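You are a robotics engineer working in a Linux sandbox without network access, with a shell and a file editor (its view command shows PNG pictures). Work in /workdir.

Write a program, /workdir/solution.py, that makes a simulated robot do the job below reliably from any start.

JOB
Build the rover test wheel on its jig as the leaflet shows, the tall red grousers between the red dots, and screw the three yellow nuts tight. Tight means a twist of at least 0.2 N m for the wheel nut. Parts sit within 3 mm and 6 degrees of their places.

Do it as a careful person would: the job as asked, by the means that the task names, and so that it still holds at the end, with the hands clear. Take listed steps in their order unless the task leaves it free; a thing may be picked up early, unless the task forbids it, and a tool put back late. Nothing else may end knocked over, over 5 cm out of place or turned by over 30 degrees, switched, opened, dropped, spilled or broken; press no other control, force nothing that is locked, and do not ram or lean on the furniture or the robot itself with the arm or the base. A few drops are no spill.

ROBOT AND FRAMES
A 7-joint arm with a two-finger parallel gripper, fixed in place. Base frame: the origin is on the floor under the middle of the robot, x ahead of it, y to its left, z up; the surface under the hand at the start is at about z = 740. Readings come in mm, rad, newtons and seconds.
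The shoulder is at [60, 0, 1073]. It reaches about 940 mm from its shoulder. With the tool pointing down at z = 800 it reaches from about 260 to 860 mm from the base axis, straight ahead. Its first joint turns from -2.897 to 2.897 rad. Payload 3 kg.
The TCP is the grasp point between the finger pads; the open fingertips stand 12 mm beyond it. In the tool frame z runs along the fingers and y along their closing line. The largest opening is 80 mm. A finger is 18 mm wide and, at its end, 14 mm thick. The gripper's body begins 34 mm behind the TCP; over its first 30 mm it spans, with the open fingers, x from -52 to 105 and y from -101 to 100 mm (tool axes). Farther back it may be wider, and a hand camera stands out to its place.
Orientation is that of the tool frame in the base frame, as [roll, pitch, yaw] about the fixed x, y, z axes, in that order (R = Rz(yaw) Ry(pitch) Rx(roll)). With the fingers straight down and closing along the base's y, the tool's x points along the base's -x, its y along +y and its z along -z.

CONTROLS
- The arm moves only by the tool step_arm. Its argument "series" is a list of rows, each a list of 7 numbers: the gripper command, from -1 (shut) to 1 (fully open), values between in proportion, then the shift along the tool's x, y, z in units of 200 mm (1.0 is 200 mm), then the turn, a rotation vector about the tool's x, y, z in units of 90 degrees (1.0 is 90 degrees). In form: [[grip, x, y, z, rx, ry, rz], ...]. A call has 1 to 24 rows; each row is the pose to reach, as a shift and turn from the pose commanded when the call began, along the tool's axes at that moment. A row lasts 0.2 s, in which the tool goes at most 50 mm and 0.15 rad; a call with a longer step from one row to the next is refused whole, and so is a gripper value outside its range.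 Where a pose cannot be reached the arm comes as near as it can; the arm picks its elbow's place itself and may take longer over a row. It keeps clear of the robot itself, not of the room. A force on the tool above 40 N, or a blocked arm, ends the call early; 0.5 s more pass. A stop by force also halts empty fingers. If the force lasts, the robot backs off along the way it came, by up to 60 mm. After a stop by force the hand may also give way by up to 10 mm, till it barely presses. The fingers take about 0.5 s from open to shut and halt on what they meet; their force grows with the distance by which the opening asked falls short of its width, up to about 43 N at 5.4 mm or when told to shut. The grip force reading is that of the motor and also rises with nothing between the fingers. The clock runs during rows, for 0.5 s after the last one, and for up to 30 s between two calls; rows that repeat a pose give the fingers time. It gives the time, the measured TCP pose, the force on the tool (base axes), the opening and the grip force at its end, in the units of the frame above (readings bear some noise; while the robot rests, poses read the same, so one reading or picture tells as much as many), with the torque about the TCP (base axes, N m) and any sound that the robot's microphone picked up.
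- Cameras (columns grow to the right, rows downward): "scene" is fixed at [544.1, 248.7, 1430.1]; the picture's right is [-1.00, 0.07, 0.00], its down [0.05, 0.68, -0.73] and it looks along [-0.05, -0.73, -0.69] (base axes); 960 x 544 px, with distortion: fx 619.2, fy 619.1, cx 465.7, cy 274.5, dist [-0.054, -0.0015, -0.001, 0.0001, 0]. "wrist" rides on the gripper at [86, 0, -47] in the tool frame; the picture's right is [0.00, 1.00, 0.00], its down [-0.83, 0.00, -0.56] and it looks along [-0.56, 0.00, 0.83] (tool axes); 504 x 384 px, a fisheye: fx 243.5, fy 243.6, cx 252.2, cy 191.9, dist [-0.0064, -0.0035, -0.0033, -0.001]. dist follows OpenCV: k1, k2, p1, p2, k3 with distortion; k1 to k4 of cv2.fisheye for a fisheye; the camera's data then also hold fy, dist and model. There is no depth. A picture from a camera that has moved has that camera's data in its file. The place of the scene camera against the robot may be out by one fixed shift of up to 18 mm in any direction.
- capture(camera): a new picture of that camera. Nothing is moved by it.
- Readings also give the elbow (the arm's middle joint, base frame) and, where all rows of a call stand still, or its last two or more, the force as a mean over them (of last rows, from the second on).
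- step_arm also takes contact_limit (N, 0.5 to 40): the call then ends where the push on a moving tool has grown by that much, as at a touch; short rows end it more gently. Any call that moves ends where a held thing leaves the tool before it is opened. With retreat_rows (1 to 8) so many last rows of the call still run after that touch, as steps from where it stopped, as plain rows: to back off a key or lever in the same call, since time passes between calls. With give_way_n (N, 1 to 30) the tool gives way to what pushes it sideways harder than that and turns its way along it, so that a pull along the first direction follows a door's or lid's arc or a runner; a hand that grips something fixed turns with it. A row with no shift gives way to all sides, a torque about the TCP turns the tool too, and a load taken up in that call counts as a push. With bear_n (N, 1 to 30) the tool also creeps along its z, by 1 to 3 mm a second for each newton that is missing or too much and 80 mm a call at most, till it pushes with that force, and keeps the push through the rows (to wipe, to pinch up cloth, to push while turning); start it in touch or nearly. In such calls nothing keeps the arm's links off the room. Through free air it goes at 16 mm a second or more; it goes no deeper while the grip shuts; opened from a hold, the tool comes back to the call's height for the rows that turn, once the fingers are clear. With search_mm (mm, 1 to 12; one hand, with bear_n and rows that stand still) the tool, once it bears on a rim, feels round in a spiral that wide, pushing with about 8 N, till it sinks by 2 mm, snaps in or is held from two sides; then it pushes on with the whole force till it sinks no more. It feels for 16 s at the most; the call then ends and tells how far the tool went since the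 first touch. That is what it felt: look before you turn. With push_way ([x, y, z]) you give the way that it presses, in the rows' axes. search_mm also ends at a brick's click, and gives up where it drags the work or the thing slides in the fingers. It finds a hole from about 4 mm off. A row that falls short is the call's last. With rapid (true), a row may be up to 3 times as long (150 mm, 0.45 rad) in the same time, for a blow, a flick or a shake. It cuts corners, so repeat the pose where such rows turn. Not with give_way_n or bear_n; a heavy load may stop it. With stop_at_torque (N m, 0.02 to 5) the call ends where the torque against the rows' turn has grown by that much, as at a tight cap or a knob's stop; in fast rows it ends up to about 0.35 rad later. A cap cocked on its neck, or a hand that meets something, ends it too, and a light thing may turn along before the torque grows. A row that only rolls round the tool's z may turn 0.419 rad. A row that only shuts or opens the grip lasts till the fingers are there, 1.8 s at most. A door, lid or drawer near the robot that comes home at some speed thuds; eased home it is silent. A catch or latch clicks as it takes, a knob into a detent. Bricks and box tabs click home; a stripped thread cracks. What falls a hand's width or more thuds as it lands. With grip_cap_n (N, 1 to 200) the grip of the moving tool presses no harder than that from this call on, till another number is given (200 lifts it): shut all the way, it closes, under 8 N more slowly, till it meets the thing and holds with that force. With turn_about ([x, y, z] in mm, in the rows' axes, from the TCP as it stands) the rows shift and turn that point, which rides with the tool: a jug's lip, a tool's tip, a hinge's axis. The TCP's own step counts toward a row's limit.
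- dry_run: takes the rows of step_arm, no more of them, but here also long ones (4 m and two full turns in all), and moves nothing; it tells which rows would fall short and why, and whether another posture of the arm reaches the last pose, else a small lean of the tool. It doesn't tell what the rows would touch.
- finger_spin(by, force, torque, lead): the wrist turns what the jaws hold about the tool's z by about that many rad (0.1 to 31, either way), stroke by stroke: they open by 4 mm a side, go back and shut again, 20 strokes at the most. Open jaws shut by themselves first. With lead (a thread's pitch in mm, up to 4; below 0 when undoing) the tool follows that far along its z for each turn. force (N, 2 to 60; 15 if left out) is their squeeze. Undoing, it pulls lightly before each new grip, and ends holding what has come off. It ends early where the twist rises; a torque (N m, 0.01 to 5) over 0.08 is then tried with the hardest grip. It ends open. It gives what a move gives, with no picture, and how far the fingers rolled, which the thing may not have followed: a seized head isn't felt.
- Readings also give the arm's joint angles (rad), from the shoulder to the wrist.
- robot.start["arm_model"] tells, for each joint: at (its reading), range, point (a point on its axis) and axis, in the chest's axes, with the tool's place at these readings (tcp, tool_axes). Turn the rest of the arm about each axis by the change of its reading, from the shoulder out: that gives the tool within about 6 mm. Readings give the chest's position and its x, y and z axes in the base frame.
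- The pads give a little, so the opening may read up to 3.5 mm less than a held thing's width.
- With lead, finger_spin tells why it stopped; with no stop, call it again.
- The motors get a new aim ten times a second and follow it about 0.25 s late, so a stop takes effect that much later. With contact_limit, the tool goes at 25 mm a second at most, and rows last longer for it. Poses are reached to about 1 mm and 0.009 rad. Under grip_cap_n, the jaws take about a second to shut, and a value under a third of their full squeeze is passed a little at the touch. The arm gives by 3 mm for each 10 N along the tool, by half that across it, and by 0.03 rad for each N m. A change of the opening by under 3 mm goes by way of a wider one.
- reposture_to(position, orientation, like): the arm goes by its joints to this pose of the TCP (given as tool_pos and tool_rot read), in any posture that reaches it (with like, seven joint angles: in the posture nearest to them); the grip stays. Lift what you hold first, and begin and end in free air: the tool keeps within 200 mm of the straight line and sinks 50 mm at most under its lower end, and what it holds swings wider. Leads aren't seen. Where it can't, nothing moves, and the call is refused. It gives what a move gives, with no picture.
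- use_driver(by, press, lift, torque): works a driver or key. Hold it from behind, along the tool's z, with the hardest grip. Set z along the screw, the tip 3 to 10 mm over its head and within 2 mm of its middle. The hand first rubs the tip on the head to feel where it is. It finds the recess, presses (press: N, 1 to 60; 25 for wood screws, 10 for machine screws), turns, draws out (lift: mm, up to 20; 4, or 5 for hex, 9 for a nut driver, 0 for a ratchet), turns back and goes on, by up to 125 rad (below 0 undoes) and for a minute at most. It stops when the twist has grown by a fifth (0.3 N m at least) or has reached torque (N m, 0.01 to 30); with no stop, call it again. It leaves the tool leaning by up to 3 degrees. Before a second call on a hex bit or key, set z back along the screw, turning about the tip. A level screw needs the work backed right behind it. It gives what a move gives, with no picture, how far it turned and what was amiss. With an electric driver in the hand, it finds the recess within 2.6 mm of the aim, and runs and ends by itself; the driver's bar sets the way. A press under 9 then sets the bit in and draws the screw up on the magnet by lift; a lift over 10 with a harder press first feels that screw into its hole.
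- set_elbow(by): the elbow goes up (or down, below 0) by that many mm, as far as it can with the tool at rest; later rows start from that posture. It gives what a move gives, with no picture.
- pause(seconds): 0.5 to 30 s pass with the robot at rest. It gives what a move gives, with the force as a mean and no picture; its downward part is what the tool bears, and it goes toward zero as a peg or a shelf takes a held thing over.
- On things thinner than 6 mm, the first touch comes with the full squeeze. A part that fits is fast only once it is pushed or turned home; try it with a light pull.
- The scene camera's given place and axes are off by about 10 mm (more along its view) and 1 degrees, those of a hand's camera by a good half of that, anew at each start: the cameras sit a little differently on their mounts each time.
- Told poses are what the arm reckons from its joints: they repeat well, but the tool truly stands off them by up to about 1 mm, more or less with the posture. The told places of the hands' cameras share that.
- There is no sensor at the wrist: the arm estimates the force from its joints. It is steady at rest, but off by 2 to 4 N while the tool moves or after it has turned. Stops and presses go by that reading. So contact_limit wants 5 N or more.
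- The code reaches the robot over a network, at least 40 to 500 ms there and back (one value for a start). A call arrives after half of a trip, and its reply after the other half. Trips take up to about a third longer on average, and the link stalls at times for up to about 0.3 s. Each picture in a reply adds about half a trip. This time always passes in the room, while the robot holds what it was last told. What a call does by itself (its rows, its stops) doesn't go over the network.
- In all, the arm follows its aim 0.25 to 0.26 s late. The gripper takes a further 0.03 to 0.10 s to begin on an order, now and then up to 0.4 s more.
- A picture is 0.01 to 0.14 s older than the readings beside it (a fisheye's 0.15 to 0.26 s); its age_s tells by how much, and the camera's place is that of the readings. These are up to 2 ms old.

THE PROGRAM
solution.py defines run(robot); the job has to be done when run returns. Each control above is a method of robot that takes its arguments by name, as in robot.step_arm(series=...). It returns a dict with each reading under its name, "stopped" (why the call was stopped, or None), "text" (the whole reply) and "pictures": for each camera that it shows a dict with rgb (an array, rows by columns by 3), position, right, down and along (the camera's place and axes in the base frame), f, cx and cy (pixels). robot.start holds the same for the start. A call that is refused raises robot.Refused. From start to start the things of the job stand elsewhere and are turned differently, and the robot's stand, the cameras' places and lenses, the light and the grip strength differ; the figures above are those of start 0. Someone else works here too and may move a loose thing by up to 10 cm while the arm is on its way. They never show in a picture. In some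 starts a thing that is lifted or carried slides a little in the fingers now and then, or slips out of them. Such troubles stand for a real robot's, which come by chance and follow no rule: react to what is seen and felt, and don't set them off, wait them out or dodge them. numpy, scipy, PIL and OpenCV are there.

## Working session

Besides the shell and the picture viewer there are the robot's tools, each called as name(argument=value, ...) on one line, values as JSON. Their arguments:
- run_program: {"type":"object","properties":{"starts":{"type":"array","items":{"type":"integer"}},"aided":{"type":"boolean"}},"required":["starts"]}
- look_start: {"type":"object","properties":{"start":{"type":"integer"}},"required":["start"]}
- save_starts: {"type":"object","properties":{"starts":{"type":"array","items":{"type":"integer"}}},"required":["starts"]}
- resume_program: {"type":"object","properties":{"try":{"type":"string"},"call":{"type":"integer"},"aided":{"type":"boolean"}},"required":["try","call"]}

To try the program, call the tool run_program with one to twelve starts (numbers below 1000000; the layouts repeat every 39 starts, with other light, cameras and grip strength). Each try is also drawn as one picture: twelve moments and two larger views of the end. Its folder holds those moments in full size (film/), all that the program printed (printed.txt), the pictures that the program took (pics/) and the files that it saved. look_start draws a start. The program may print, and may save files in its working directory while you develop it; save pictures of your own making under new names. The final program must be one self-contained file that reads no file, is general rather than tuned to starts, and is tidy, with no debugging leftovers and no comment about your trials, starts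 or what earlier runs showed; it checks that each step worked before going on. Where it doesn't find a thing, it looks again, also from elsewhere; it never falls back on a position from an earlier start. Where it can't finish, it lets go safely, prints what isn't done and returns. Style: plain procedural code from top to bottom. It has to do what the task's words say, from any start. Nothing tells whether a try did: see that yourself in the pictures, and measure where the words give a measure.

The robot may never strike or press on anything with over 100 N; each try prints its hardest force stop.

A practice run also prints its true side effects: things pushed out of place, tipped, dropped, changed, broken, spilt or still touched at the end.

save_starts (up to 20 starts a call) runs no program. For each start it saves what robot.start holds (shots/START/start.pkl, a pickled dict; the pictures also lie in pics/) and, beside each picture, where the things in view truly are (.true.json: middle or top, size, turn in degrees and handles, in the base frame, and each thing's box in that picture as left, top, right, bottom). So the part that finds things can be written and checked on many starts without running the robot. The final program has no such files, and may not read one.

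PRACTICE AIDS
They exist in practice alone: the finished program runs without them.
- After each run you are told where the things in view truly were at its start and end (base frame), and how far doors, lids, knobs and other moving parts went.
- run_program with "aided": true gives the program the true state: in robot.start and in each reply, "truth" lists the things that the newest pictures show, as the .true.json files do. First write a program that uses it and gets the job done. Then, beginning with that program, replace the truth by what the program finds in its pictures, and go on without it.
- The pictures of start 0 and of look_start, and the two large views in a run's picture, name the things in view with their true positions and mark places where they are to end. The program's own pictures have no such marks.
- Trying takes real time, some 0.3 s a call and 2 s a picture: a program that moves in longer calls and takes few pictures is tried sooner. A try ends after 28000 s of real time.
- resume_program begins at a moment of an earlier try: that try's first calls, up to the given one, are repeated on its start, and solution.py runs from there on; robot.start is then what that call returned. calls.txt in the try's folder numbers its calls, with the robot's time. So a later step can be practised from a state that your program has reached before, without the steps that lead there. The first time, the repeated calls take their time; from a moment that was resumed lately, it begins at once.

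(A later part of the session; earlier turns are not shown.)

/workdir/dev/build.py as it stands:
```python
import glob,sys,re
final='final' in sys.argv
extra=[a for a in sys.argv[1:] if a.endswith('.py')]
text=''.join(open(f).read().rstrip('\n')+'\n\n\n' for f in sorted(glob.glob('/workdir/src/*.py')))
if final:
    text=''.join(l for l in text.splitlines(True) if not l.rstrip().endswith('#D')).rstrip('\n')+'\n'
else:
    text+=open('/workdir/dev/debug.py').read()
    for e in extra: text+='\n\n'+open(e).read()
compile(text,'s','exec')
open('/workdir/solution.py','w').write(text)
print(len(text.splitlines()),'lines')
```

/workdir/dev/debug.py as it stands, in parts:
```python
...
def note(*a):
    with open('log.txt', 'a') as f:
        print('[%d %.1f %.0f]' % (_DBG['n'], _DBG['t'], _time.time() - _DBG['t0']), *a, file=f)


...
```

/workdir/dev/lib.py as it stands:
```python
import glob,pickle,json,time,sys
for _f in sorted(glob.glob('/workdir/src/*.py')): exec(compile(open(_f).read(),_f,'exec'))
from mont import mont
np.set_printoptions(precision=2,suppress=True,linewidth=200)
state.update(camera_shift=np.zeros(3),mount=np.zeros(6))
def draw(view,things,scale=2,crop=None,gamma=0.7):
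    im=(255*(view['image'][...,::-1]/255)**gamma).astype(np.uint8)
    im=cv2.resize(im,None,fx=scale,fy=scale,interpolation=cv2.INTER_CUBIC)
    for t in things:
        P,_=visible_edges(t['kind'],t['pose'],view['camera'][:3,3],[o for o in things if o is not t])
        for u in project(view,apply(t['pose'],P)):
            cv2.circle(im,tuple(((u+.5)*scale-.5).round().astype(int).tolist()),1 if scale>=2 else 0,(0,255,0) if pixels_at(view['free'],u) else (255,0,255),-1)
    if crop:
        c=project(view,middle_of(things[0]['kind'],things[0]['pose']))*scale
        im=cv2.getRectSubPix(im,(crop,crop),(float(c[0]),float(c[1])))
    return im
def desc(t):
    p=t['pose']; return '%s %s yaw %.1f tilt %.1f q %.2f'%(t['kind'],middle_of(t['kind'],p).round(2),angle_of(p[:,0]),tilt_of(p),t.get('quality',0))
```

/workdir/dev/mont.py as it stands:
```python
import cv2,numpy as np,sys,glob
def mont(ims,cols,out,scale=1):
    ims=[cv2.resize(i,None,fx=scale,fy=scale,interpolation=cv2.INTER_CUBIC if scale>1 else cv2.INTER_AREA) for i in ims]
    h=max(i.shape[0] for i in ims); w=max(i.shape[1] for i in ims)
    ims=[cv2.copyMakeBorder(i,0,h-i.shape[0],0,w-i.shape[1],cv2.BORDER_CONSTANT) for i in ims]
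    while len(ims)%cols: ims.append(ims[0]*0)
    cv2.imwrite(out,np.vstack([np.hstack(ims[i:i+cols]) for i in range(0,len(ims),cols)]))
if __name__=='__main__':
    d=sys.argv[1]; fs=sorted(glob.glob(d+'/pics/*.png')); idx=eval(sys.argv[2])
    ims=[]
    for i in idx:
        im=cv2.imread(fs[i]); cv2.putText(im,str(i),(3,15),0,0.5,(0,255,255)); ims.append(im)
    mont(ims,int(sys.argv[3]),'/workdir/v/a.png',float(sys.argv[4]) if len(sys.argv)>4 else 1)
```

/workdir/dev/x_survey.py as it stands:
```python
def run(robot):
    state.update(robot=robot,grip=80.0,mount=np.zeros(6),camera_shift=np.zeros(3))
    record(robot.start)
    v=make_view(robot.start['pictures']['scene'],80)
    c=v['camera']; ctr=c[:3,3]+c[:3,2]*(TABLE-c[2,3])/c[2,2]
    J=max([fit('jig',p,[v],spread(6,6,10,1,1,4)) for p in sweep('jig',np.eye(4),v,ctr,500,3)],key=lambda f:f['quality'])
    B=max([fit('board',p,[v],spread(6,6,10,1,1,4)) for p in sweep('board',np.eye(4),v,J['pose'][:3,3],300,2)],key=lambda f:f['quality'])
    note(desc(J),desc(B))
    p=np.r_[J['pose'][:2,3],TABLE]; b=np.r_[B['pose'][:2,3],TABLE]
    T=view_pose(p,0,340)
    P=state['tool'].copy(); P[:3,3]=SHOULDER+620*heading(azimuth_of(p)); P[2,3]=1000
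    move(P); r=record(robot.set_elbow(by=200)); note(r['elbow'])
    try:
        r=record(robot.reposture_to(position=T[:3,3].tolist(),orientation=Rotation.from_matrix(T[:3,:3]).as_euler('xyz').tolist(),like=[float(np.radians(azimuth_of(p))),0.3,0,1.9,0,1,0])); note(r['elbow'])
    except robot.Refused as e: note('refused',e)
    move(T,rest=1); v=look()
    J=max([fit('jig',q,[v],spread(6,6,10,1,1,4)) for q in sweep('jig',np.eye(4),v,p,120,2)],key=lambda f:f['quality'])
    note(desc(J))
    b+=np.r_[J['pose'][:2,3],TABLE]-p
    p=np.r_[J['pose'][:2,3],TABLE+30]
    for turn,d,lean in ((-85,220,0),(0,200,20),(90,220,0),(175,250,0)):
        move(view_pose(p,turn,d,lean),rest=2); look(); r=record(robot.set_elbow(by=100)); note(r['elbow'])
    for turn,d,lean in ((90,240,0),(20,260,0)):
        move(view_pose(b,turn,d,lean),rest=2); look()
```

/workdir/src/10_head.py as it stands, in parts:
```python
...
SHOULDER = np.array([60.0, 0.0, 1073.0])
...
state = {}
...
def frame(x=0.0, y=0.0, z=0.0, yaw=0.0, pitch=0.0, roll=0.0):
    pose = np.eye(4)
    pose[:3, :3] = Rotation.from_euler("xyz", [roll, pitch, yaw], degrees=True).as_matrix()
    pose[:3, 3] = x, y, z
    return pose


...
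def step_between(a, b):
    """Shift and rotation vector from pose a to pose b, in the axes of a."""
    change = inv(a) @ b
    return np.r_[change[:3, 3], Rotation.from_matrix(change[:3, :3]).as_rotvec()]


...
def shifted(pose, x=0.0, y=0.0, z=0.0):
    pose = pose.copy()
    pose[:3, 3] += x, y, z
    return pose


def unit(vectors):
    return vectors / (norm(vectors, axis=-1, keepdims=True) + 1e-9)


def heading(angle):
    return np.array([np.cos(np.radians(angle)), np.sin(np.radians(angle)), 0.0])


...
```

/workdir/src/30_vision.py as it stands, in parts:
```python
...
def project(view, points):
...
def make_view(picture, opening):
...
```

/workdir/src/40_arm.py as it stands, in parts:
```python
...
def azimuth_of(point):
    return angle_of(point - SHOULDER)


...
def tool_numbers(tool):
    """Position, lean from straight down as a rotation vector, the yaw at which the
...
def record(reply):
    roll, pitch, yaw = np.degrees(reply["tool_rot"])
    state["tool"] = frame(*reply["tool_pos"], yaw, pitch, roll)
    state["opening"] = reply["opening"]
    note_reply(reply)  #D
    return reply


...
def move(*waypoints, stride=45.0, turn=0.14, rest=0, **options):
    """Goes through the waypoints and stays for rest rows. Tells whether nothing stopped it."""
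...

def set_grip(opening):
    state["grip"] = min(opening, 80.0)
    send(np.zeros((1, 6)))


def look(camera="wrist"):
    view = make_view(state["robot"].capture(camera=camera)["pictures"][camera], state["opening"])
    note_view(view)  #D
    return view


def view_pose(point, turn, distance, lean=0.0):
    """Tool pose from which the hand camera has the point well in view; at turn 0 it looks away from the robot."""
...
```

View /workdir/v/a.png

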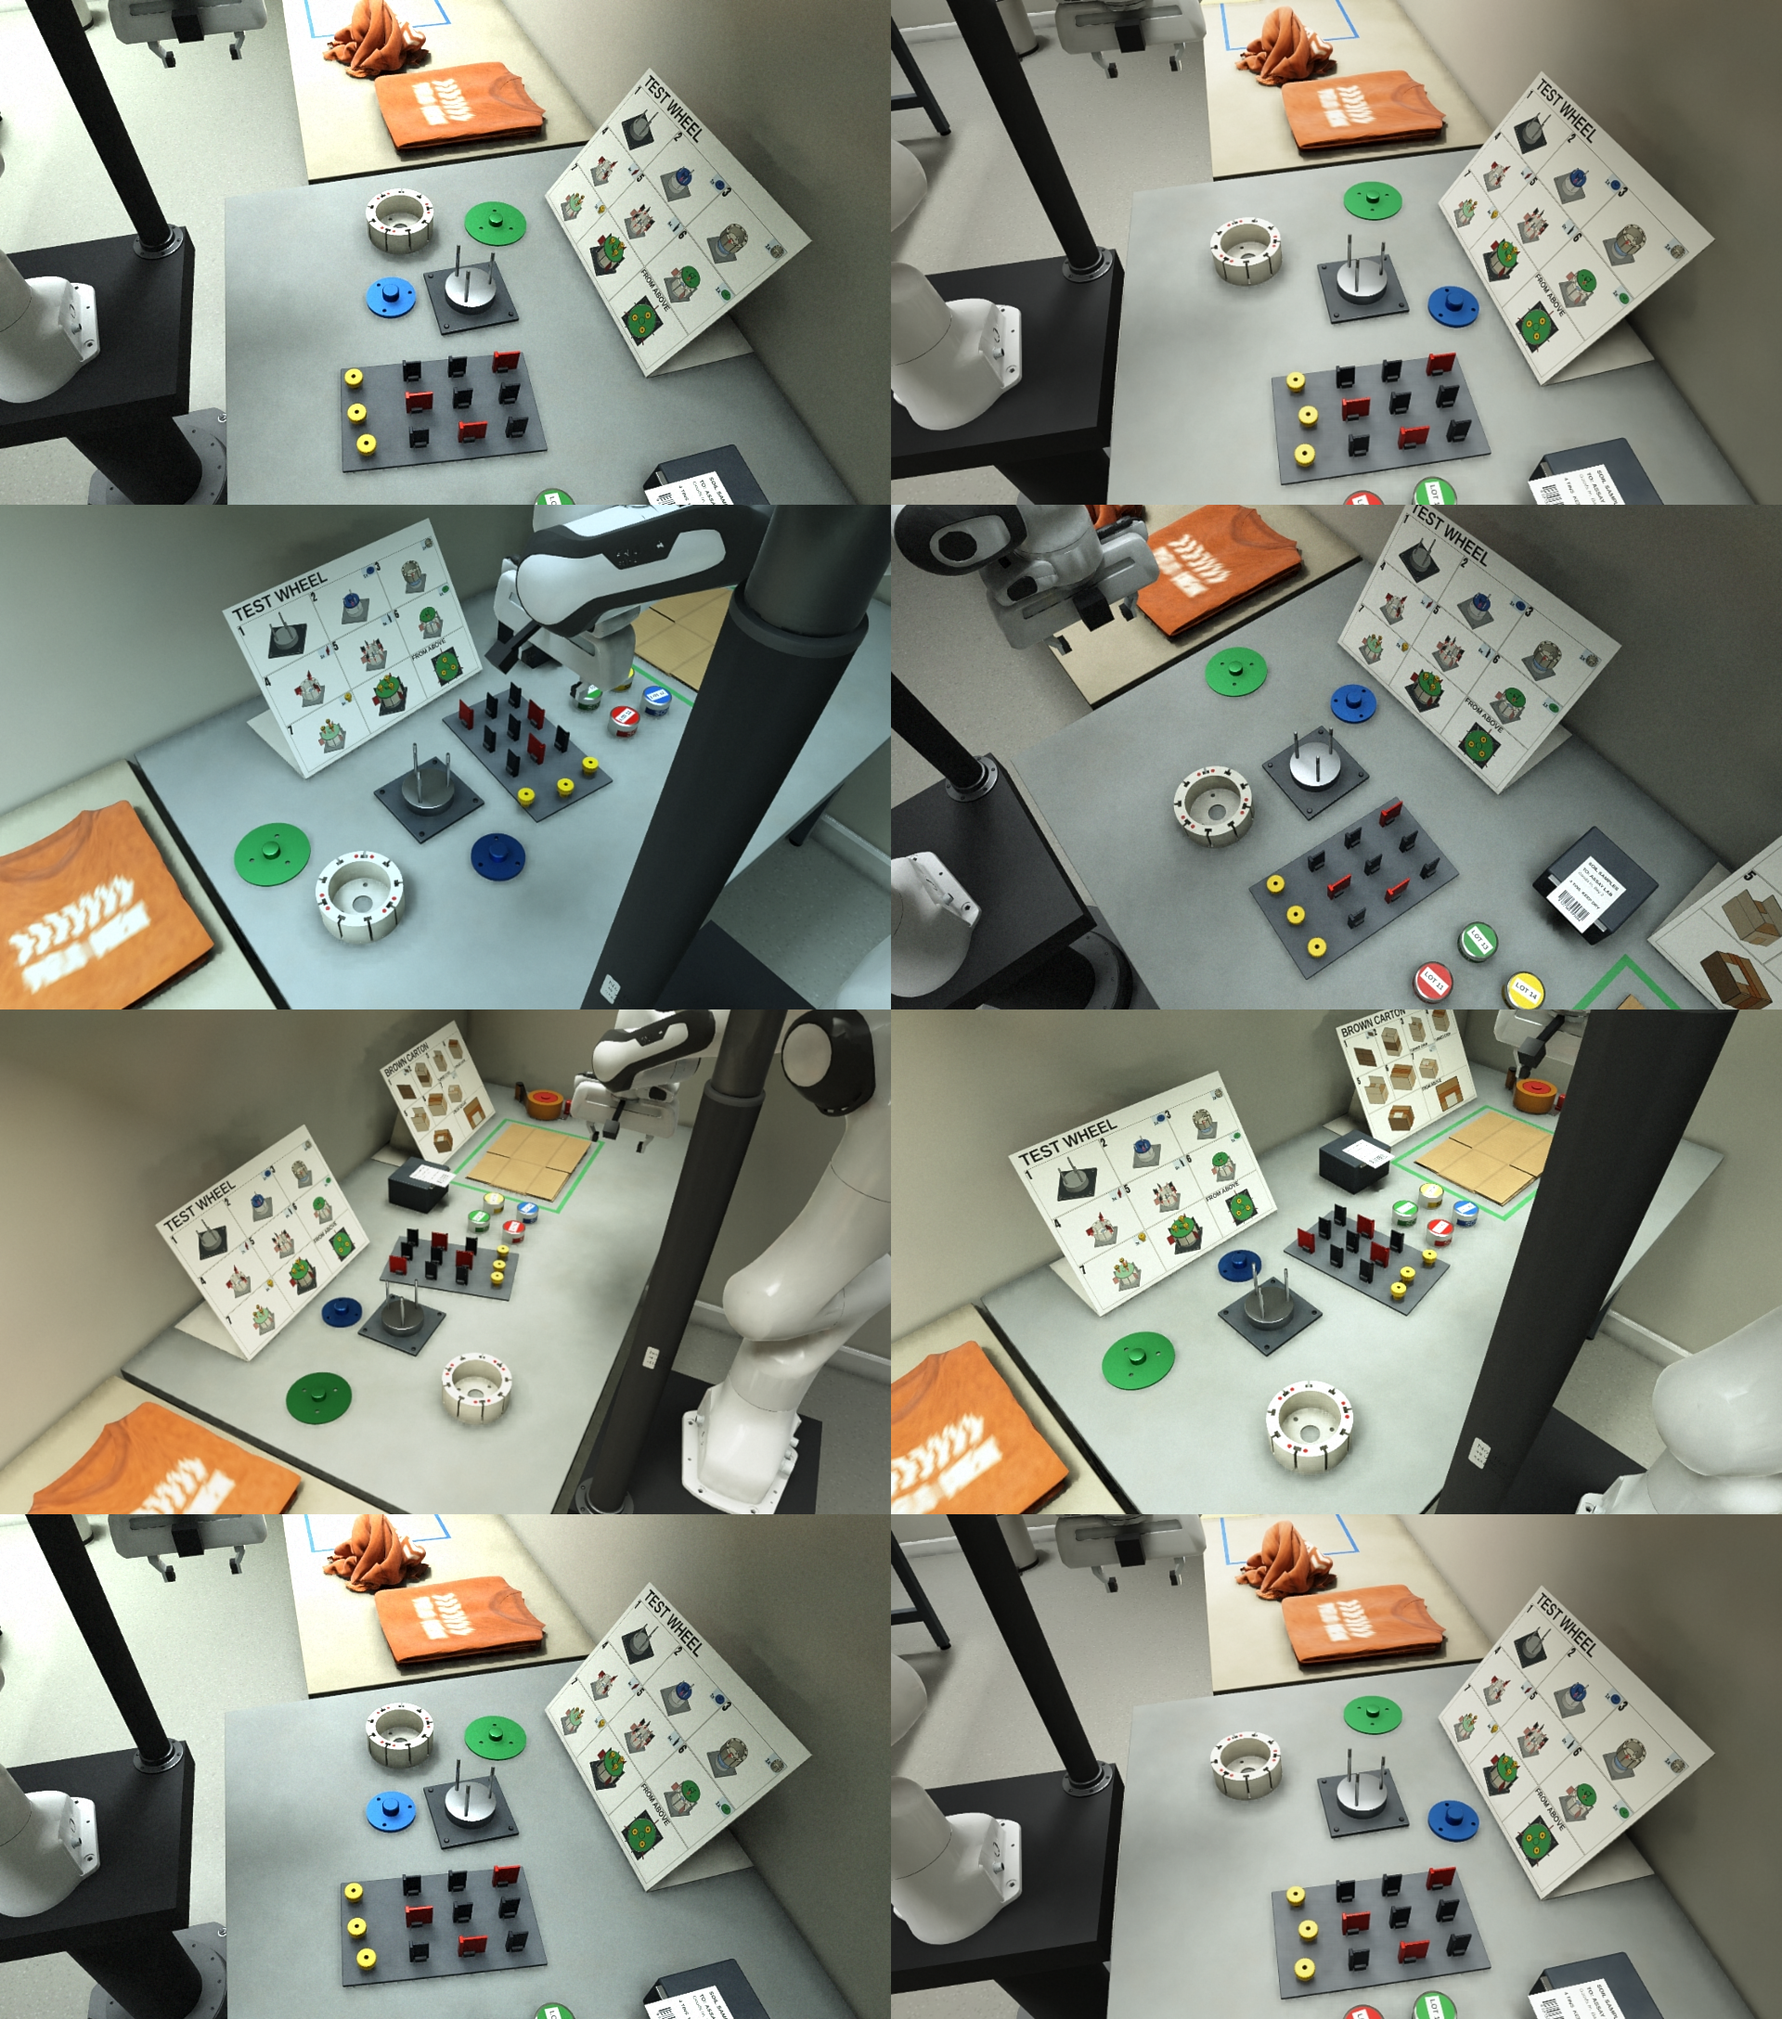

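```bash
cd /workdir/dev && cat > t10.py <<'E'
from lib import *
def ray(p,u):
    x=cv2.undistortPoints(np.array([[u]],float),np.array([[p['f'],0,p['cx']],[0,p['fy'],p['cy']],[0,0,1]]),p['dist'])[0,0]
    return p['right']*x[0]+p['down']*x[1]+p['along']
for i,u in ((14,(170,258)),(32,(213,282)),(33,(86,295)),(10,(118,365))):
    s=pickle.load(open(f'../shots/{i}/start.pkl','rb')); p=s['pictures']['scene']; d=ray(p,u)
    print(i,p['position']+d*(745-p['position'][2])/d[2], np.array(s['arm_model']['point'])[2:].tolist())
p=pickle.load(open(f'../shots/26/start.pkl','rb'))['pictures']['scene']; d=ray(p,(805,0)); print(p['position']+d*(-190-p['position'][0])/d[0])
E
python3 t10.py
```

```text
14 [-176.21  156.18  745.  ] [[-41.4, -194.9, 227.1], [-81.3, -132.3, 263.0], [-155.5, 251.7, 227.2], [-155.5, 251.7, 227.2], [-161.8, 339.5, 120.2]]
32 [-140.41  199.33  745.  ] [[-36.8, -172.0, 246.8], [-83.8, -109.2, 272.1], [-206.4, 258.2, 206.5], [-206.4, 258.2, 206.5], [-223.8, 344.4, 99.5]]
33 [-163.65  167.95  745.  ] [[-12.1, -91.5, 293.7], [-26.4, -13.0, 314.7], [-28.6, 355.9, 179.9], [-28.6, 355.9, 179.9], [-23.0, 443.6, 72.7]]
10 [-175.18  184.71  745.  ] [[45.8, 25.5, 314.6], [20.8, 103.8, 307.2], [-88.2, 452.6, 163.2], [-88.2, 452.6, 163.2], [-114.2, 536.9, 56.4]]
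[-190.    161.91 1467.56]
```

```bash
cd /workdir && python3 - <<'E'
s=open('dev/x_survey.py').read()
a=s.index("    P=state['tool'].copy()"); b=s.index("    move(T,rest=1)")
s=s[:a]+"    unfold(T)\n"+s[b:]
s=s.replace("; r=record(robot.set_elbow(by=100)); note(r['elbow'])","")
open('dev/x_survey.py','w').write(s)
s=open('src/40_arm.py').read()
s=s.replace('''def set_grip(''','''def reposture(tool):
    """Goes to the pose by the joints, with the elbow in the arm's upright plane."""
    like = [np.radians(azimuth_of(tool[:3, 3])), 0.4, 0, 1.8, 0, 1, -np.radians(tool_numbers(tool)[7] + 48)]
    try:
        record(state["robot"].reposture_to(position=tool[:3, 3].tolist(), like=[float(v) for v in like],
                                           orientation=Rotation.from_matrix(tool[:3, :3]).as_euler("xyz").tolist()))
    except state["robot"].Refused:
        note("reposture refused")  #D
        return False
    return True


def unfold(tool):
    """First move of the arm. Next to the mast of its stand it has to swing forward before it finds a way."""
    for _ in range(5):
        if reposture(tool):
            return
        swing = frame(*SHOULDER, yaw=-np.copysign(20, azimuth_of(state["tool"][:3, 3]))) @ frame(*-SHOULDER)
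        move(swing @ state["tool"])


def set_grip(''')
open('src/40_arm.py','w').write(s)
E
python3 dev/build.py dev/x_survey.py
```

```text
683 lines
```

run_program(starts=[14,32])

```text
start 14: the program ran to its end; ended at 16 s after 24 calls; force stops 0; side effects: none; picture: runs/014_start14/film.png
truly, at the start (base frame, mm): hub flange middle [58.0, 559.0, 752.0], turned 120.0 degrees; slotted rim middle [-96.0, 606.0, 765.0], turned -5.0 degrees; tall grouser middle [270.0, 559.0, 768.0], turned 83.0 degrees; low grouser middle [217.0, 560.0, 768.0], turned 83.0 degrees; low grouser middle [320.0, 548.0, 768.0], turned 83.0 degrees; tall grouser middle [329.0, 620.0, 768.0], turned 83.0 degrees; low grouser middle [225.0, 627.0, 768.0], turned 83.0 degrees; low grouser middle [277.0, 620.0, 768.0], turned 83.0 degrees; tall grouser middle [234.0, 699.0, 768.0], turned 83.0 degrees; low grouser middle [285.0, 687.0, 768.0], turned 83.0 degrees; low grouser middle [337.0, 681.0, 768.0], turned 83.0 degrees; keeper disc middle [-74.0, 783.0, 748.0], turned -164.0 degrees; wheel nut middle [210.0, 476.0, 759.0], turned -144.0 degrees; wheel nut middle [267.0, 472.0, 759.0], turned 140.0 degrees; wheel nut middle [315.0, 477.0, 759.0], turned 173.0 degrees
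truly, at the end (base frame, mm): hub flange middle [58.0, 559.0, 752.0], turned 120.0 degrees; slotted rim middle [-96.0, 606.0, 765.0], turned -5.0 degrees; tall grouser middle [270.0, 559.0, 768.0], turned 83.0 degrees; low grouser middle [217.0, 560.0, 768.0], turned 83.0 degrees; low grouser middle [320.0, 548.0, 768.0], turned 83.0 degrees; tall grouser middle [329.0, 620.0, 768.0], turned 83.0 degrees; low grouser middle [225.0, 627.0, 768.0], turned 83.0 degrees; low grouser middle [277.0, 620.0, 768.0], turned 83.0 degrees; tall grouser middle [234.0, 699.0, 768.0], turned 83.0 degrees; low grouser middle [285.0, 687.0, 768.0], turned 83.0 degrees; low grouser middle [337.0, 681.0, 768.0], turned 83.0 degrees; keeper disc middle [-74.0, 783.0, 748.0], turned -164.0 degrees; wheel nut middle [210.0, 476.0, 759.0], turned -144.0 degrees; wheel nut middle [267.0, 472.0, 759.0], turned 140.0 degrees; wheel nut middle [315.0, 477.0, 759.0], turned 173.0 degrees; parts board middle [273.0, 588.0, 748.0], turned -7.0 degrees

start 32: the program ran to its end; ended at 18 s after 24 calls; force stops 0; side effects: none; picture: runs/014_start32/film.png
truly, at the start (base frame, mm): hub flange middle [55.0, 774.0, 752.0], turned 90.0 degrees; slotted rim middle [-119.0, 455.0, 765.0], turned -13.0 degrees; tall grouser middle [217.0, 574.0, 768.0], turned 87.0 degrees; low grouser middle [164.0, 571.0, 768.0], turned 87.0 degrees; low grouser middle [268.0, 566.0, 768.0], turned 87.0 degrees; tall grouser middle [272.0, 638.0, 768.0], turned 87.0 degrees; low grouser middle [167.0, 638.0, 768.0], turned 87.0 degrees; low grouser middle [219.0, 635.0, 768.0], turned 87.0 degrees; tall grouser middle [171.0, 710.0, 768.0], turned 87.0 degrees; low grouser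 middle [222.0, 702.0, 768.0], turned 87.0 degrees; low grouser middle [274.0, 700.0, 768.0], turned 87.0 degrees; keeper disc middle [-235.0, 712.0, 748.0], turned 134.0 degrees; wheel nut middle [158.0, 500.0, 759.0], turned 177.0 degrees; wheel nut middle [215.0, 509.0, 759.0], turned 111.0 degrees; wheel nut middle [268.0, 495.0, 759.0], turned 177.0 degrees
truly, at the end (base frame, mm): hub flange middle [55.0, 774.0, 752.0], turned 90.0 degrees; slotted rim middle [-119.0, 455.0, 765.0], turned -13.0 degrees; tall grouser middle [217.0, 574.0, 768.0], turned 87.0 degrees; low grouser middle [164.0, 571.0, 768.0], turned 87.0 degrees; low grouser middle [268.0, 566.0, 768.0], turned 87.0 degrees; tall grouser middle [272.0, 638.0, 768.0], turned 87.0 degrees; low grouser middle [167.0, 638.0, 768.0], turned 87.0 degrees; low grouser middle [219.0, 635.0, 768.0], turned 87.0 degrees; tall grouser middle [171.0, 710.0, 768.0], turned 87.0 degrees; low grouser middle [222.0, 702.0, 768.0], turned 87.0 degrees; low grouser middle [274.0, 700.0, 768.0], turned 87.0 degrees; keeper disc middle [-235.0, 712.0, 748.0], turned 134.0 degrees; wheel nut middle [158.0, 500.0, 759.0], turned 177.0 degrees; wheel nut middle [215.0, 509.0, 759.0], turned 111.0 degrees; wheel nut middle [268.0, 495.0, 759.0], turned 177.0 degrees; parts board middle [218.0, 602.0, 748.0], turned -3.0 degrees
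```

```bash
cd /workdir && for s in 14 32; do echo $s; cut -c1-130 runs/014_start$s/log.txt | head -19; done
```

```text
14
[0 0.0 0]     . [-161.6, 339.6, 1093.0] F [0.0, 0.0, 0.0] op 80.0 0.0 q [ 1.1 -0.8  0.9  2.4  0.6  1.3  1.6]  
[0 0.0 1] jig [ 72.49 680.09 790.2 ] yaw -89.1 tilt 0.8 q 0.57 board [261.83 583.23 739.9 ] yaw 84.0 tilt 0.6 q 0.67
[0 0.0 3] reposture refused
[1 3.6 5]     . [-64.1, 381.1, 1093.5] F [-0.2, -0.4, 1.7] op 80.0 0.1 q [ 0.3 -1.4  1.   2.4  1.   1.8  1.2]  {'out of reach, app
[1 3.6 6] reposture refused
[2 4.4 7]     . [-64.3, 381.0, 1093.6] F [-1.4, -0.7, 1.2] op 80.0 0.0 q [ 0.3 -1.4  1.   2.4  1.   1.8  1.3]  {'out of reach, app
[2 4.4 9] reposture refused
[3 5.3 9]     . [-64.3, 381.0, 1093.6] F [-1.5, -0.5, 1.3] op 80.0 0.0 q [ 0.3 -1.4  1.   2.4  1.   1.8  1.3]  {'out of reach, app
[3 5.3 12] reposture refused
[4 6.2 12]     . [-64.3, 381.0, 1093.6] F [-1.4, -0.6, 1.2] op 80.0 0.0 q [ 0.3 -1.4  1.   2.4  1.   1.8  1.3]  {'out of reach, ap
[4 6.2 14] reposture refused
[5 7.0 15]     . [-64.3, 381.0, 1093.6] F [-1.3, -0.8, 1.3] op 80.0 0.0 q [ 0.3 -1.4  1.   2.4  1.   1.8  1.3]  {'out of reach, ap
[6 7.8 16]     . [-64.3, 381.0, 1093.6] F [-1.2, -0.2, 1.2] op 80.0 0.0 q [ 0.3 -1.4  1.   2.4  1.   1.8  1.3]  {'out of reach, ap
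[7 7.8 17] jig [ 86.26 694.48 791.01] yaw -179.4 tilt 1.0 q 0.49
[8 9.1 18]     . [-64.3, 381.0, 1093.6] F [-1.2, -0.3, 1.1] op 80.0 0.0 q [ 0.3 -1.4  1.   2.4  1.   1.8  1.3]  {'out of reach, ap
[10 11.6 21]     . [-11.8, 494.7, 1025.1] F [1.1, -0.9, 0.1] op 80.0 0.0 q [-0.1 -1.4  1.3  2.1  1.2  1.9  0.5]  {'out of reach, a
[12 12.6 25]     . [-12.0, 494.5, 1024.7] F [0.3, 0.4, -0.2] op 80.0 0.1 q [-0.1 -1.4  1.3  2.1  1.2  1.8  0.5]  {'out of reach, a
[14 13.6 28]     . [-12.0, 494.5, 1024.7] F [0.6, 0.3, 0.1] op 80.0 0.1 q [-0.1 -1.4  1.3  2.1  1.2  1.8  0.5]  {'out of reach, ap
[16 14.5 30]     . [-12.0, 494.5, 1024.7] F [0.4, 0.3, 0.3] op 80.0 0.1 q [-0.1 -1.4  1.3  2.1  1.2  1.8  0.5]  {'out of reach, ap
32
[0 0.0 0]     . [-223.8, 344.4, 1072.3] F [0.0, 0.0, 0.0] op 80.0 0.1 q [ 1.1 -0.7  1.1  2.4  0.6  1.2  1.8]  
[0 0.0 1] jig [-13.74 655.99 782.24] yaw -89.3 tilt 0.9 q 0.56 board [218.91 624.68 731.51] yaw 88.1 tilt 1.2 q 0.44
[0 0.0 4] reposture refused
[1 3.7 6]     . [-88.3, 420.8, 1072.8] F [0.9, 0.9, 0.3] op 80.0 0.1 q [ 0.3 -1.4  1.1  2.3  1.1  1.8  1.4]  
[1 3.7 7] reposture refused
[2 5.4 8]     . [-31.4, 430.0, 1072.6] F [-0.4, 1.3, -0.2] op 80.0 0.1 q [-0.  -1.7  1.   2.3  1.3  2.1  1.3]  {'out of reach, app
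[2 5.4 10] reposture refused
[3 6.3 11]     . [-31.5, 429.9, 1072.7] F [-0.3, 1.1, 0.0] op 80.0 0.2 q [-0.  -1.7  1.   2.3  1.3  2.1  1.3]  {'out of reach, app
[3 6.3 12] reposture refused
[4 7.3 13]     . [-31.5, 429.9, 1072.7] F [-0.3, 1.0, 0.0] op 80.0 0.1 q [-0.  -1.7  1.   2.3  1.3  2.1  1.3]  {'out of reach, app
[4 7.3 15] reposture refused
[5 8.2 15]     . [-31.5, 429.9, 1072.7] F [-0.5, 0.9, 0.1] op 80.0 0.0 q [-0.  -1.7  1.   2.3  1.3  2.1  1.3]  {'out of reach, app
[6 10.7 17]     . [-19.5, 523.3, 1040.5] F [1.0, -2.0, 0.0] op 80.0 0.1 q [-0.1 -1.4  1.3  2.1  1.2  1.7  0.3]  {'out of reach, ap
[7 10.7 19] jig [-13.2  631.17 792.51] yaw -90.5 tilt 0.7 q 0.52
[8 12.2 20]     . [-19.6, 523.2, 1040.5] F [1.1, -1.9, -0.2] op 80.0 0.0 q [-0.1 -1.4  1.3  2.1  1.2  1.7  0.3]  {'out of reach, a
[10 13.2 22]     . [-19.6, 523.2, 1040.5] F [1.3, -2.1, -0.4] op 80.0 0.0 q [-0.1 -1.4  1.3  2.1  1.2  1.7  0.3]  {'out of reach, 
[12 14.3 24]     . [-19.9, 523.1, 1039.4] F [1.3, -2.3, -0.5] op 80.0 0.1 q [-0.1 -1.4  1.3  2.1  1.3  1.7  0.3]  {'out of reach, 
[14 15.3 27]     . [-19.9, 523.1, 1039.4] F [1.1, -2.3, -0.4] op 80.0 0.0 q [-0.1 -1.4  1.3  2.1  1.3  1.7  0.3]  {'out of reach, 
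[16 16.4 30]     . [-19.9, 523.1, 1039.4] F [1.1, -2.1, -0.2] op 80.0 0.1 q [-0.1 -1.4  1.3  2.1  1.3  1.7  0.3]  {'out of reach, 
```

View /workdir/v/a.png

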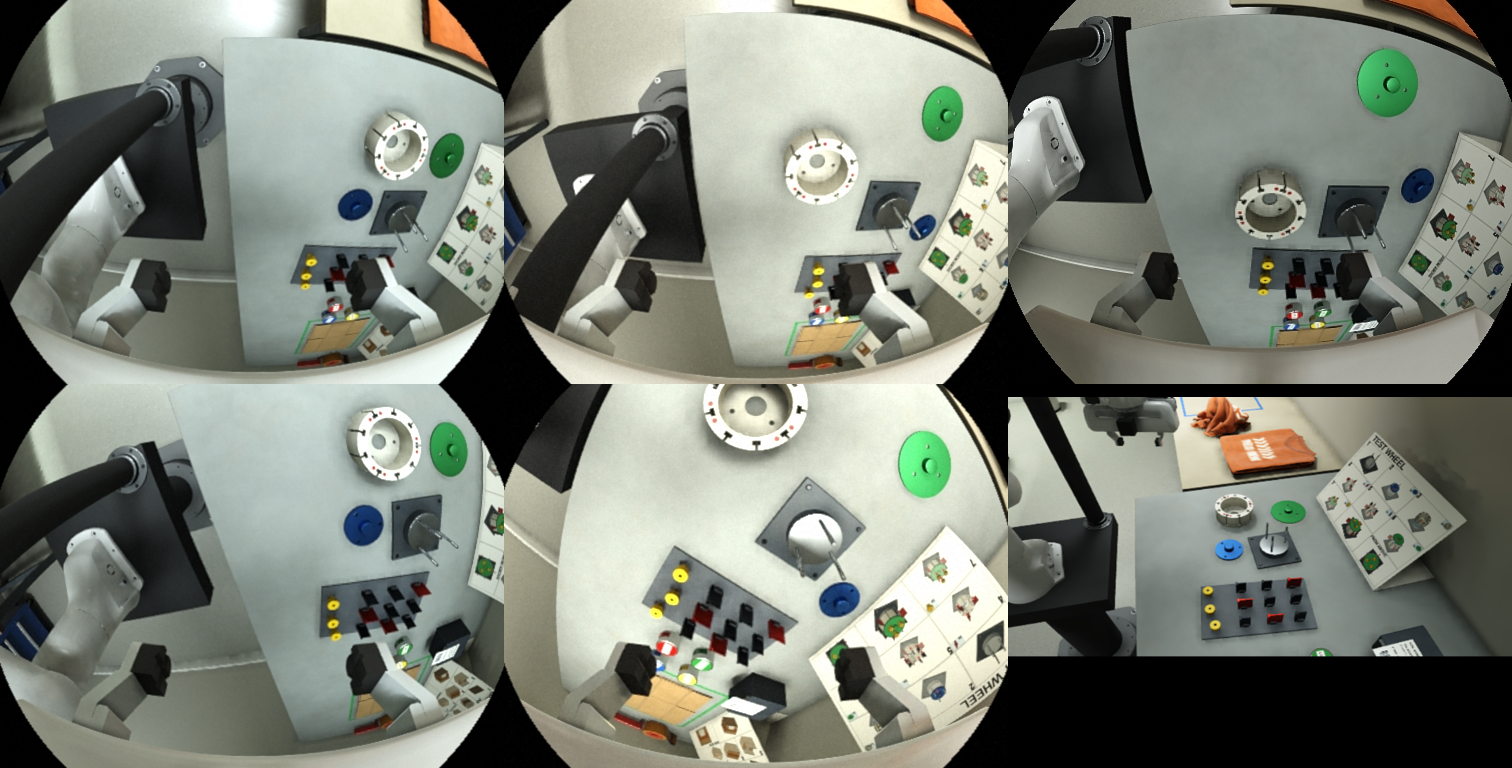

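```bash
cd /workdir/dev && cat >> lib.py <<'E'
def load_pic(path):
    p=json.load(open(path[:-4]+'.json')); p={k:(np.array(v) if isinstance(v,list) else v) for k,v in p.items()}
    p['rgb']=cv2.imread(path)[...,::-1].copy(); return p
def pics(run,cam='wrist'): return [load_pic(f) for f in sorted(glob.glob(f'/workdir/runs/{run}/pics/*_{cam}.png'))]
E
cat > t10.py <<'E'
from lib import *
P=pics('014_start14'); V=[make_view(p,80) for p in P[:2]]+[make_view(pics('014_start14','scene')[0],80)]
U=[[(158,101),(80,160),(0,250)],[(128,85),(60,108),(0,150)],[(170,258),(48,0)]]
def err(x):
    line=np.array([[x[0]+x[2]*h,x[1]+x[3]*h,745+h] for h in np.arange(0,600,0.25)])
    e=[]
    for v,us in zip(V,U):
        q=project(v,line); e+=list(q[0]-us[0])+[norm(q-u,axis=1).min() for u in us[1:]]
    return e
r=least_squares(err,[-160,175,0.01,0.01],diff_step=1e-2); print(r.x,r.fun)
E
python3 t10.py
```

```text
[-166.81  173.06    0.01   -0.02] [-3.77 -0.94  2.18  2.43 -6.8  -1.93  5.1   4.35  9.63  2.43  2.03]
```

```bash
cd /workdir && cat > dev/x_pole.py <<'E'
def run(robot):
    state.update(robot=robot,grip=80.0,mount=np.zeros(6),camera_shift=np.zeros(3))
    record(robot.start)
    T=view_pose(np.array([50,660,740.]),0,340)
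    def sw(a): return frame(*SHOULDER, yaw=a) @ frame(*-SHOULDER)
    def dry(tag,P):
        rows=[[1.0,*(s[:3]/200).tolist(),*(s[3:]/(np.pi/2)).tolist()] for s in [step_between(state['tool'],p) for p in P]]
        note(tag,robot.dry_run(series=rows)['text'][:400].replace('\n',' '))
    S=state['tool']
    dry('direct',[T]); 
    for h in (100,200,300):
        dry('up%d'%h,[shifted(S,z=h),sw(-35)@shifted(S,z=h),T])
    out=shifted(S,*200*heading(azimuth_of(S[:3,3])))
    dry('out',[out,T])
    for h in (100,100,100):
        r=move(shifted(state['tool'],z=h))
        if reposture(T): break
        if reposture(shifted(T,z=state['tool'][2,3]-T[2,3])): break
        if reposture(sw(-35)@state['tool']): break
    look('scene')
E
python3 dev/build.py dev/x_pole.py
```

```text
683 lines
```

run_program(starts=[14,32])

```text
start 14: the program ran to its end; ended at 4 s after 18 calls; force stops 0; side effects: none; picture: runs/015_start14/film.png
truly, at the start (base frame, mm): hub flange middle [58.0, 559.0, 752.0], turned 120.0 degrees; slotted rim middle [-96.0, 606.0, 765.0], turned -5.0 degrees; tall grouser middle [270.0, 559.0, 768.0], turned 83.0 degrees; low grouser middle [217.0, 560.0, 768.0], turned 83.0 degrees; low grouser middle [320.0, 548.0, 768.0], turned 83.0 degrees; tall grouser middle [329.0, 620.0, 768.0], turned 83.0 degrees; low grouser middle [225.0, 627.0, 768.0], turned 83.0 degrees; low grouser middle [277.0, 620.0, 768.0], turned 83.0 degrees; tall grouser middle [234.0, 699.0, 768.0], turned 83.0 degrees; low grouser middle [285.0, 687.0, 768.0], turned 83.0 degrees; low grouser middle [337.0, 681.0, 768.0], turned 83.0 degrees; keeper disc middle [-74.0, 783.0, 748.0], turned -164.0 degrees; wheel nut middle [210.0, 476.0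, 759.0], turned -144.0 degrees; wheel nut middle [267.0, 472.0, 759.0], turned 140.0 degrees; wheel nut middle [315.0, 477.0, 759.0], turned 173.0 degrees
truly, at the end (base frame, mm): hub flange middle [58.0, 559.0, 752.0], turned 120.0 degrees; slotted rim middle [-96.0, 606.0, 765.0], turned -5.0 degrees; tall grouser middle [270.0, 559.0, 768.0], turned 83.0 degrees; low grouser middle [217.0, 560.0, 768.0], turned 83.0 degrees; low grouser middle [320.0, 548.0, 768.0], turned 83.0 degrees; tall grouser middle [329.0, 620.0, 768.0], turned 83.0 degrees; low grouser middle [225.0, 627.0, 768.0], turned 83.0 degrees; low grouser middle [277.0, 620.0, 768.0], turned 83.0 degrees; tall grouser middle [234.0, 699.0, 768.0], turned 83.0 degrees; low grouser middle [285.0, 687.0, 768.0], turned 83.0 degrees; low grouser middle [337.0, 681.0, 768.0], turned 83.0 degrees; keeper disc middle [-74.0, 783.0, 748.0], turned -164.0 degrees; wheel nut middle [210.0, 476.0, 759.0], turned -144.0 degrees; wheel nut middle [267.0, 472.0, 759.0], turned 140.0 degrees; wheel nut middle [315.0, 477.0, 759.0], turned 173.0 degrees

start 32: the program ran to its end; ended at 5 s after 18 calls; force stops 0; side effects: none; picture: runs/015_start32/film.png
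truly, at the start (base frame, mm): hub flange middle [55.0, 774.0, 752.0], turned 90.0 degrees; slotted rim middle [-119.0, 455.0, 765.0], turned -13.0 degrees; tall grouser middle [217.0, 574.0, 768.0], turned 87.0 degrees; low grouser middle [164.0, 571.0, 768.0], turned 87.0 degrees; low grouser middle [268.0, 566.0, 768.0], turned 87.0 degrees; tall grouser middle [272.0, 638.0, 768.0], turned 87.0 degrees; low grouser middle [167.0, 638.0, 768.0], turned 87.0 degrees; low grouser middle [219.0, 635.0, 768.0], turned 87.0 degrees; tall grouser middle [171.0, 710.0, 768.0], turned 87.0 degrees; low grouser middle [222.0, 702.0, 768.0], turned 87.0 degrees; low grouser middle [274.0, 700.0, 768.0], turned 87.0 degrees; keeper disc middle [-235.0, 712.0, 748.0], turned 134.0 degrees; wheel nut middle [158.0, 500.0, 759.0], turned 177.0 degrees; wheel nut middle [215.0, 509.0, 759.0], turned 111.0 degrees; wheel nut middle [268.0, 495.0, 759.0], turned 177.0 degrees
truly, at the end (base frame, mm): hub flange middle [55.0, 774.0, 752.0], turned 90.0 degrees; slotted rim middle [-119.0, 455.0, 765.0], turned -13.0 degrees; tall grouser middle [217.0, 574.0, 768.0], turned 87.0 degrees; low grouser middle [164.0, 571.0, 768.0], turned 87.0 degrees; low grouser middle [268.0, 566.0, 768.0], turned 87.0 degrees; tall grouser middle [272.0, 638.0, 768.0], turned 87.0 degrees; low grouser middle [167.0, 638.0, 768.0], turned 87.0 degrees; low grouser middle [219.0, 635.0, 768.0], turned 87.0 degrees; tall grouser middle [171.0, 710.0, 768.0], turned 87.0 degrees; low grouser middle [222.0, 702.0, 768.0], turned 87.0 degrees; low grouser middle [274.0, 700.0, 768.0], turned 87.0 degrees; keeper disc middle [-235.0, 712.0, 748.0], turned 134.0 degrees; wheel nut middle [158.0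, 500.0, 759.0], turned 177.0 degrees; wheel nut middle [215.0, 509.0, 759.0], turned 111.0 degrees; wheel nut middle [268.0, 495.0, 759.0], turned 177.0 degrees
```

```bash
cd /workdir && for s in 14 32; do echo $s; cut -c1-420 runs/015_start$s/log.txt | head -29; done
```

```text
14
[0 0.0 0]     . [-161.6, 339.6, 1093.0] F [0.0, 0.0, 0.0] op 80.0 0.0 q [ 1.1 -0.8  0.9  2.4  0.6  1.3  1.6]  
[0 0.0 0] direct would fall short: row 1 (row 1: the arm would meet the robot's body; short by 238.0 mm and 1.047 rad; another posture of the arm reaches the last pose)
[0 0.0 2] up100 would fall short: row 2, 3 (row 2: the arm would meet the robot's body; short by 157.0 mm and 0.401 rad; another posture of the arm reaches the last pose)
[0 0.0 3] up200 would fall short: row 1, 2, 3 (row 1: the arm would meet the robot's body; short by 71.0 mm and 0.0 rad; another posture of the arm reaches the last pose)
[0 0.0 5] up300 would fall short: row 1, 2, 3 (row 1: the arm would meet the robot's body; short by 171.0 mm and 0.0 rad; another posture of the arm reaches the last pose)
[0 0.0 5] out would fall short: row 2 (row 2: the arm would meet the robot's body; short by 191.0 mm and 0.855 rad; another posture of the arm reaches the last pose)
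[1 1.6 6]     . [-161.4, 339.6, 1193.9] F [-0.4, -0.8, 1.9] op 80.0 0.1 q [ 1.1 -0.8  0.8  2.2  0.5  1.5  1.7]  
[1 1.6 8] reposture refused
[1 1.6 9] reposture refused
[1 1.6 11] reposture refused
[2 2.6 11]     . [-161.4, 339.6, 1222.2] F [-0.4, -0.6, 1.8] op 80.0 0.0 q [ 1.1 -0.8  0.8  2.1  0.5  1.6  1.7]  {'out of reach, approached as far as the arm can': "row 1 (row 1: the arm would meet the robot's body; short by 4.0 mm and 0.0 rad)"}
[2 2.6 13] reposture refused
[2 2.6 14] reposture refused
[2 2.6 15] reposture refused
[3 3.6 15]     . [-161.3, 339.5, 1222.2] F [-0.7, -0.7, 2.4] op 80.0 0.1 q [ 1.1 -0.8  0.8  2.1  0.5  1.6  1.7]  {'out of reach, approached as far as the arm can': "row 1 (row 1: the arm would meet the robot's body; short by 33.0 mm and 0.0 rad)"}
[3 3.6 17] reposture refused
[3 3.6 19] reposture refused
[3 3.6 19] reposture refused
32
[0 0.0 0]     . [-223.8, 344.4, 1072.3] F [0.0, 0.0, 0.0] op 80.0 0.1 q [ 1.1 -0.7  1.1  2.4  0.6  1.2  1.8]  
[0 0.0 0] direct would fall short: row 1 (row 1: the arm would meet the robot's body; short by 128.0 mm and 0.524 rad; another posture of the arm reaches the last pose)
[0 0.0 2] up100 would fall short: row 2, 3 (row 2: the arm would meet the robot's body; short by 123.0 mm and 0.279 rad; another posture of the arm reaches the last pose)
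[0 0.0 4] up200 would fall short: row 1, 2, 3 (row 1: the arm would meet the robot's body; short by 48.0 mm and 0.0 rad; another posture of the arm reaches the last pose)
[0 0.0 5] up300 would fall short: row 1, 2, 3 (row 1: the arm would meet the robot's body; short by 148.0 mm and 0.0 rad; another posture of the arm reaches the last pose)
[0 0.0 5] out would fall short: row 2 (row 2: the arm would meet the robot's body; short by 193.0 mm and 0.716 rad; another posture of the arm reaches the last pose)
[1 1.8 6]     . [-223.5, 344.6, 1172.4] F [-0.3, -0.2, -0.4] op 80.0 0.1 q [ 1.1 -0.7  0.9  2.2  0.5  1.5  1.8]  
[1 1.8 8] reposture refused
[1 1.8 9] reposture refused
[1 1.8 11] reposture refused
[2 3.1 12]     . [-224.1, 343.9, 1223.9] F [0.6, 0.1, 1.0] op 80.0 0.0 q [ 1.  -0.7  0.9  2.   0.5  1.6  1.8]  {'out of reach, approached as far as the arm can': "row 2 (row 2: the arm would meet the robot's body; short by 15.0 mm and 0.0 rad)"}
[2 3.1 13] reposture refused
[2 3.1 15] reposture refused
[2 3.1 15] reposture refused
[3 4.3 15]     . [-224.2, 344.0, 1223.8] F [0.8, 0.3, 0.8] op 80.0 0.1 q [ 1.  -0.7  0.9  2.   0.5  1.6  1.8]  {'out of reach, approached as far as the arm can': "row 1 (row 1: the arm would meet the robot's body; short by 33.0 mm and 0.0 rad)"}
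[3 4.3 17] reposture refused
[3 4.3 19] reposture refused
[3 4.3 19] reposture refused
```

```bash
cd /workdir/dev && cat > t10.py <<'E'
from lib import *
P=pics('014_start14'); V=[make_view(p,80) for p in P[:2]]+[make_view(pics('014_start14','scene')[0],80)]
U=[[(158,101),(80,160),(0,250)],[(128,85),(60,108),(0,150)],[(170,258),(48,0)]]
def err(x):
    line=np.array([[x[0]+x[2]*h/1000,x[1]+x[3]*h/1000,x[4]+h] for h in np.arange(0,700,1.)])
    e=[]
    for v,us in zip(V,U):
        q=project(v,line); e+=list(q[0]-us[0])
        for u in us[1:]:
            k=min(norm(q-u,axis=1).argmin(),len(q)-2); t=unit(q[k+1]-q[k]); d=q[k]-u; e.append(t[0]*d[1]-t[1]*d[0])
    return e
r=least_squares(err,[-160,175,10,10,745]); print(r.x,r.fun)
E
python3 t10.py; python3 -c "
from mont import *
mont([cv2.imread(f'../shots/{i}/pics/000_scene.png') for i in (23,28,34,21,25,16)],2,'/workdir/v/a.png',0.8)
"
```

```text
[-166.31  174.2    12.54  -24.52  748.11] [-3.78 -0.31  1.91  2.57 -7.04 -1.61 -5.17 -4.26  9.69  1.25  2.06]
```

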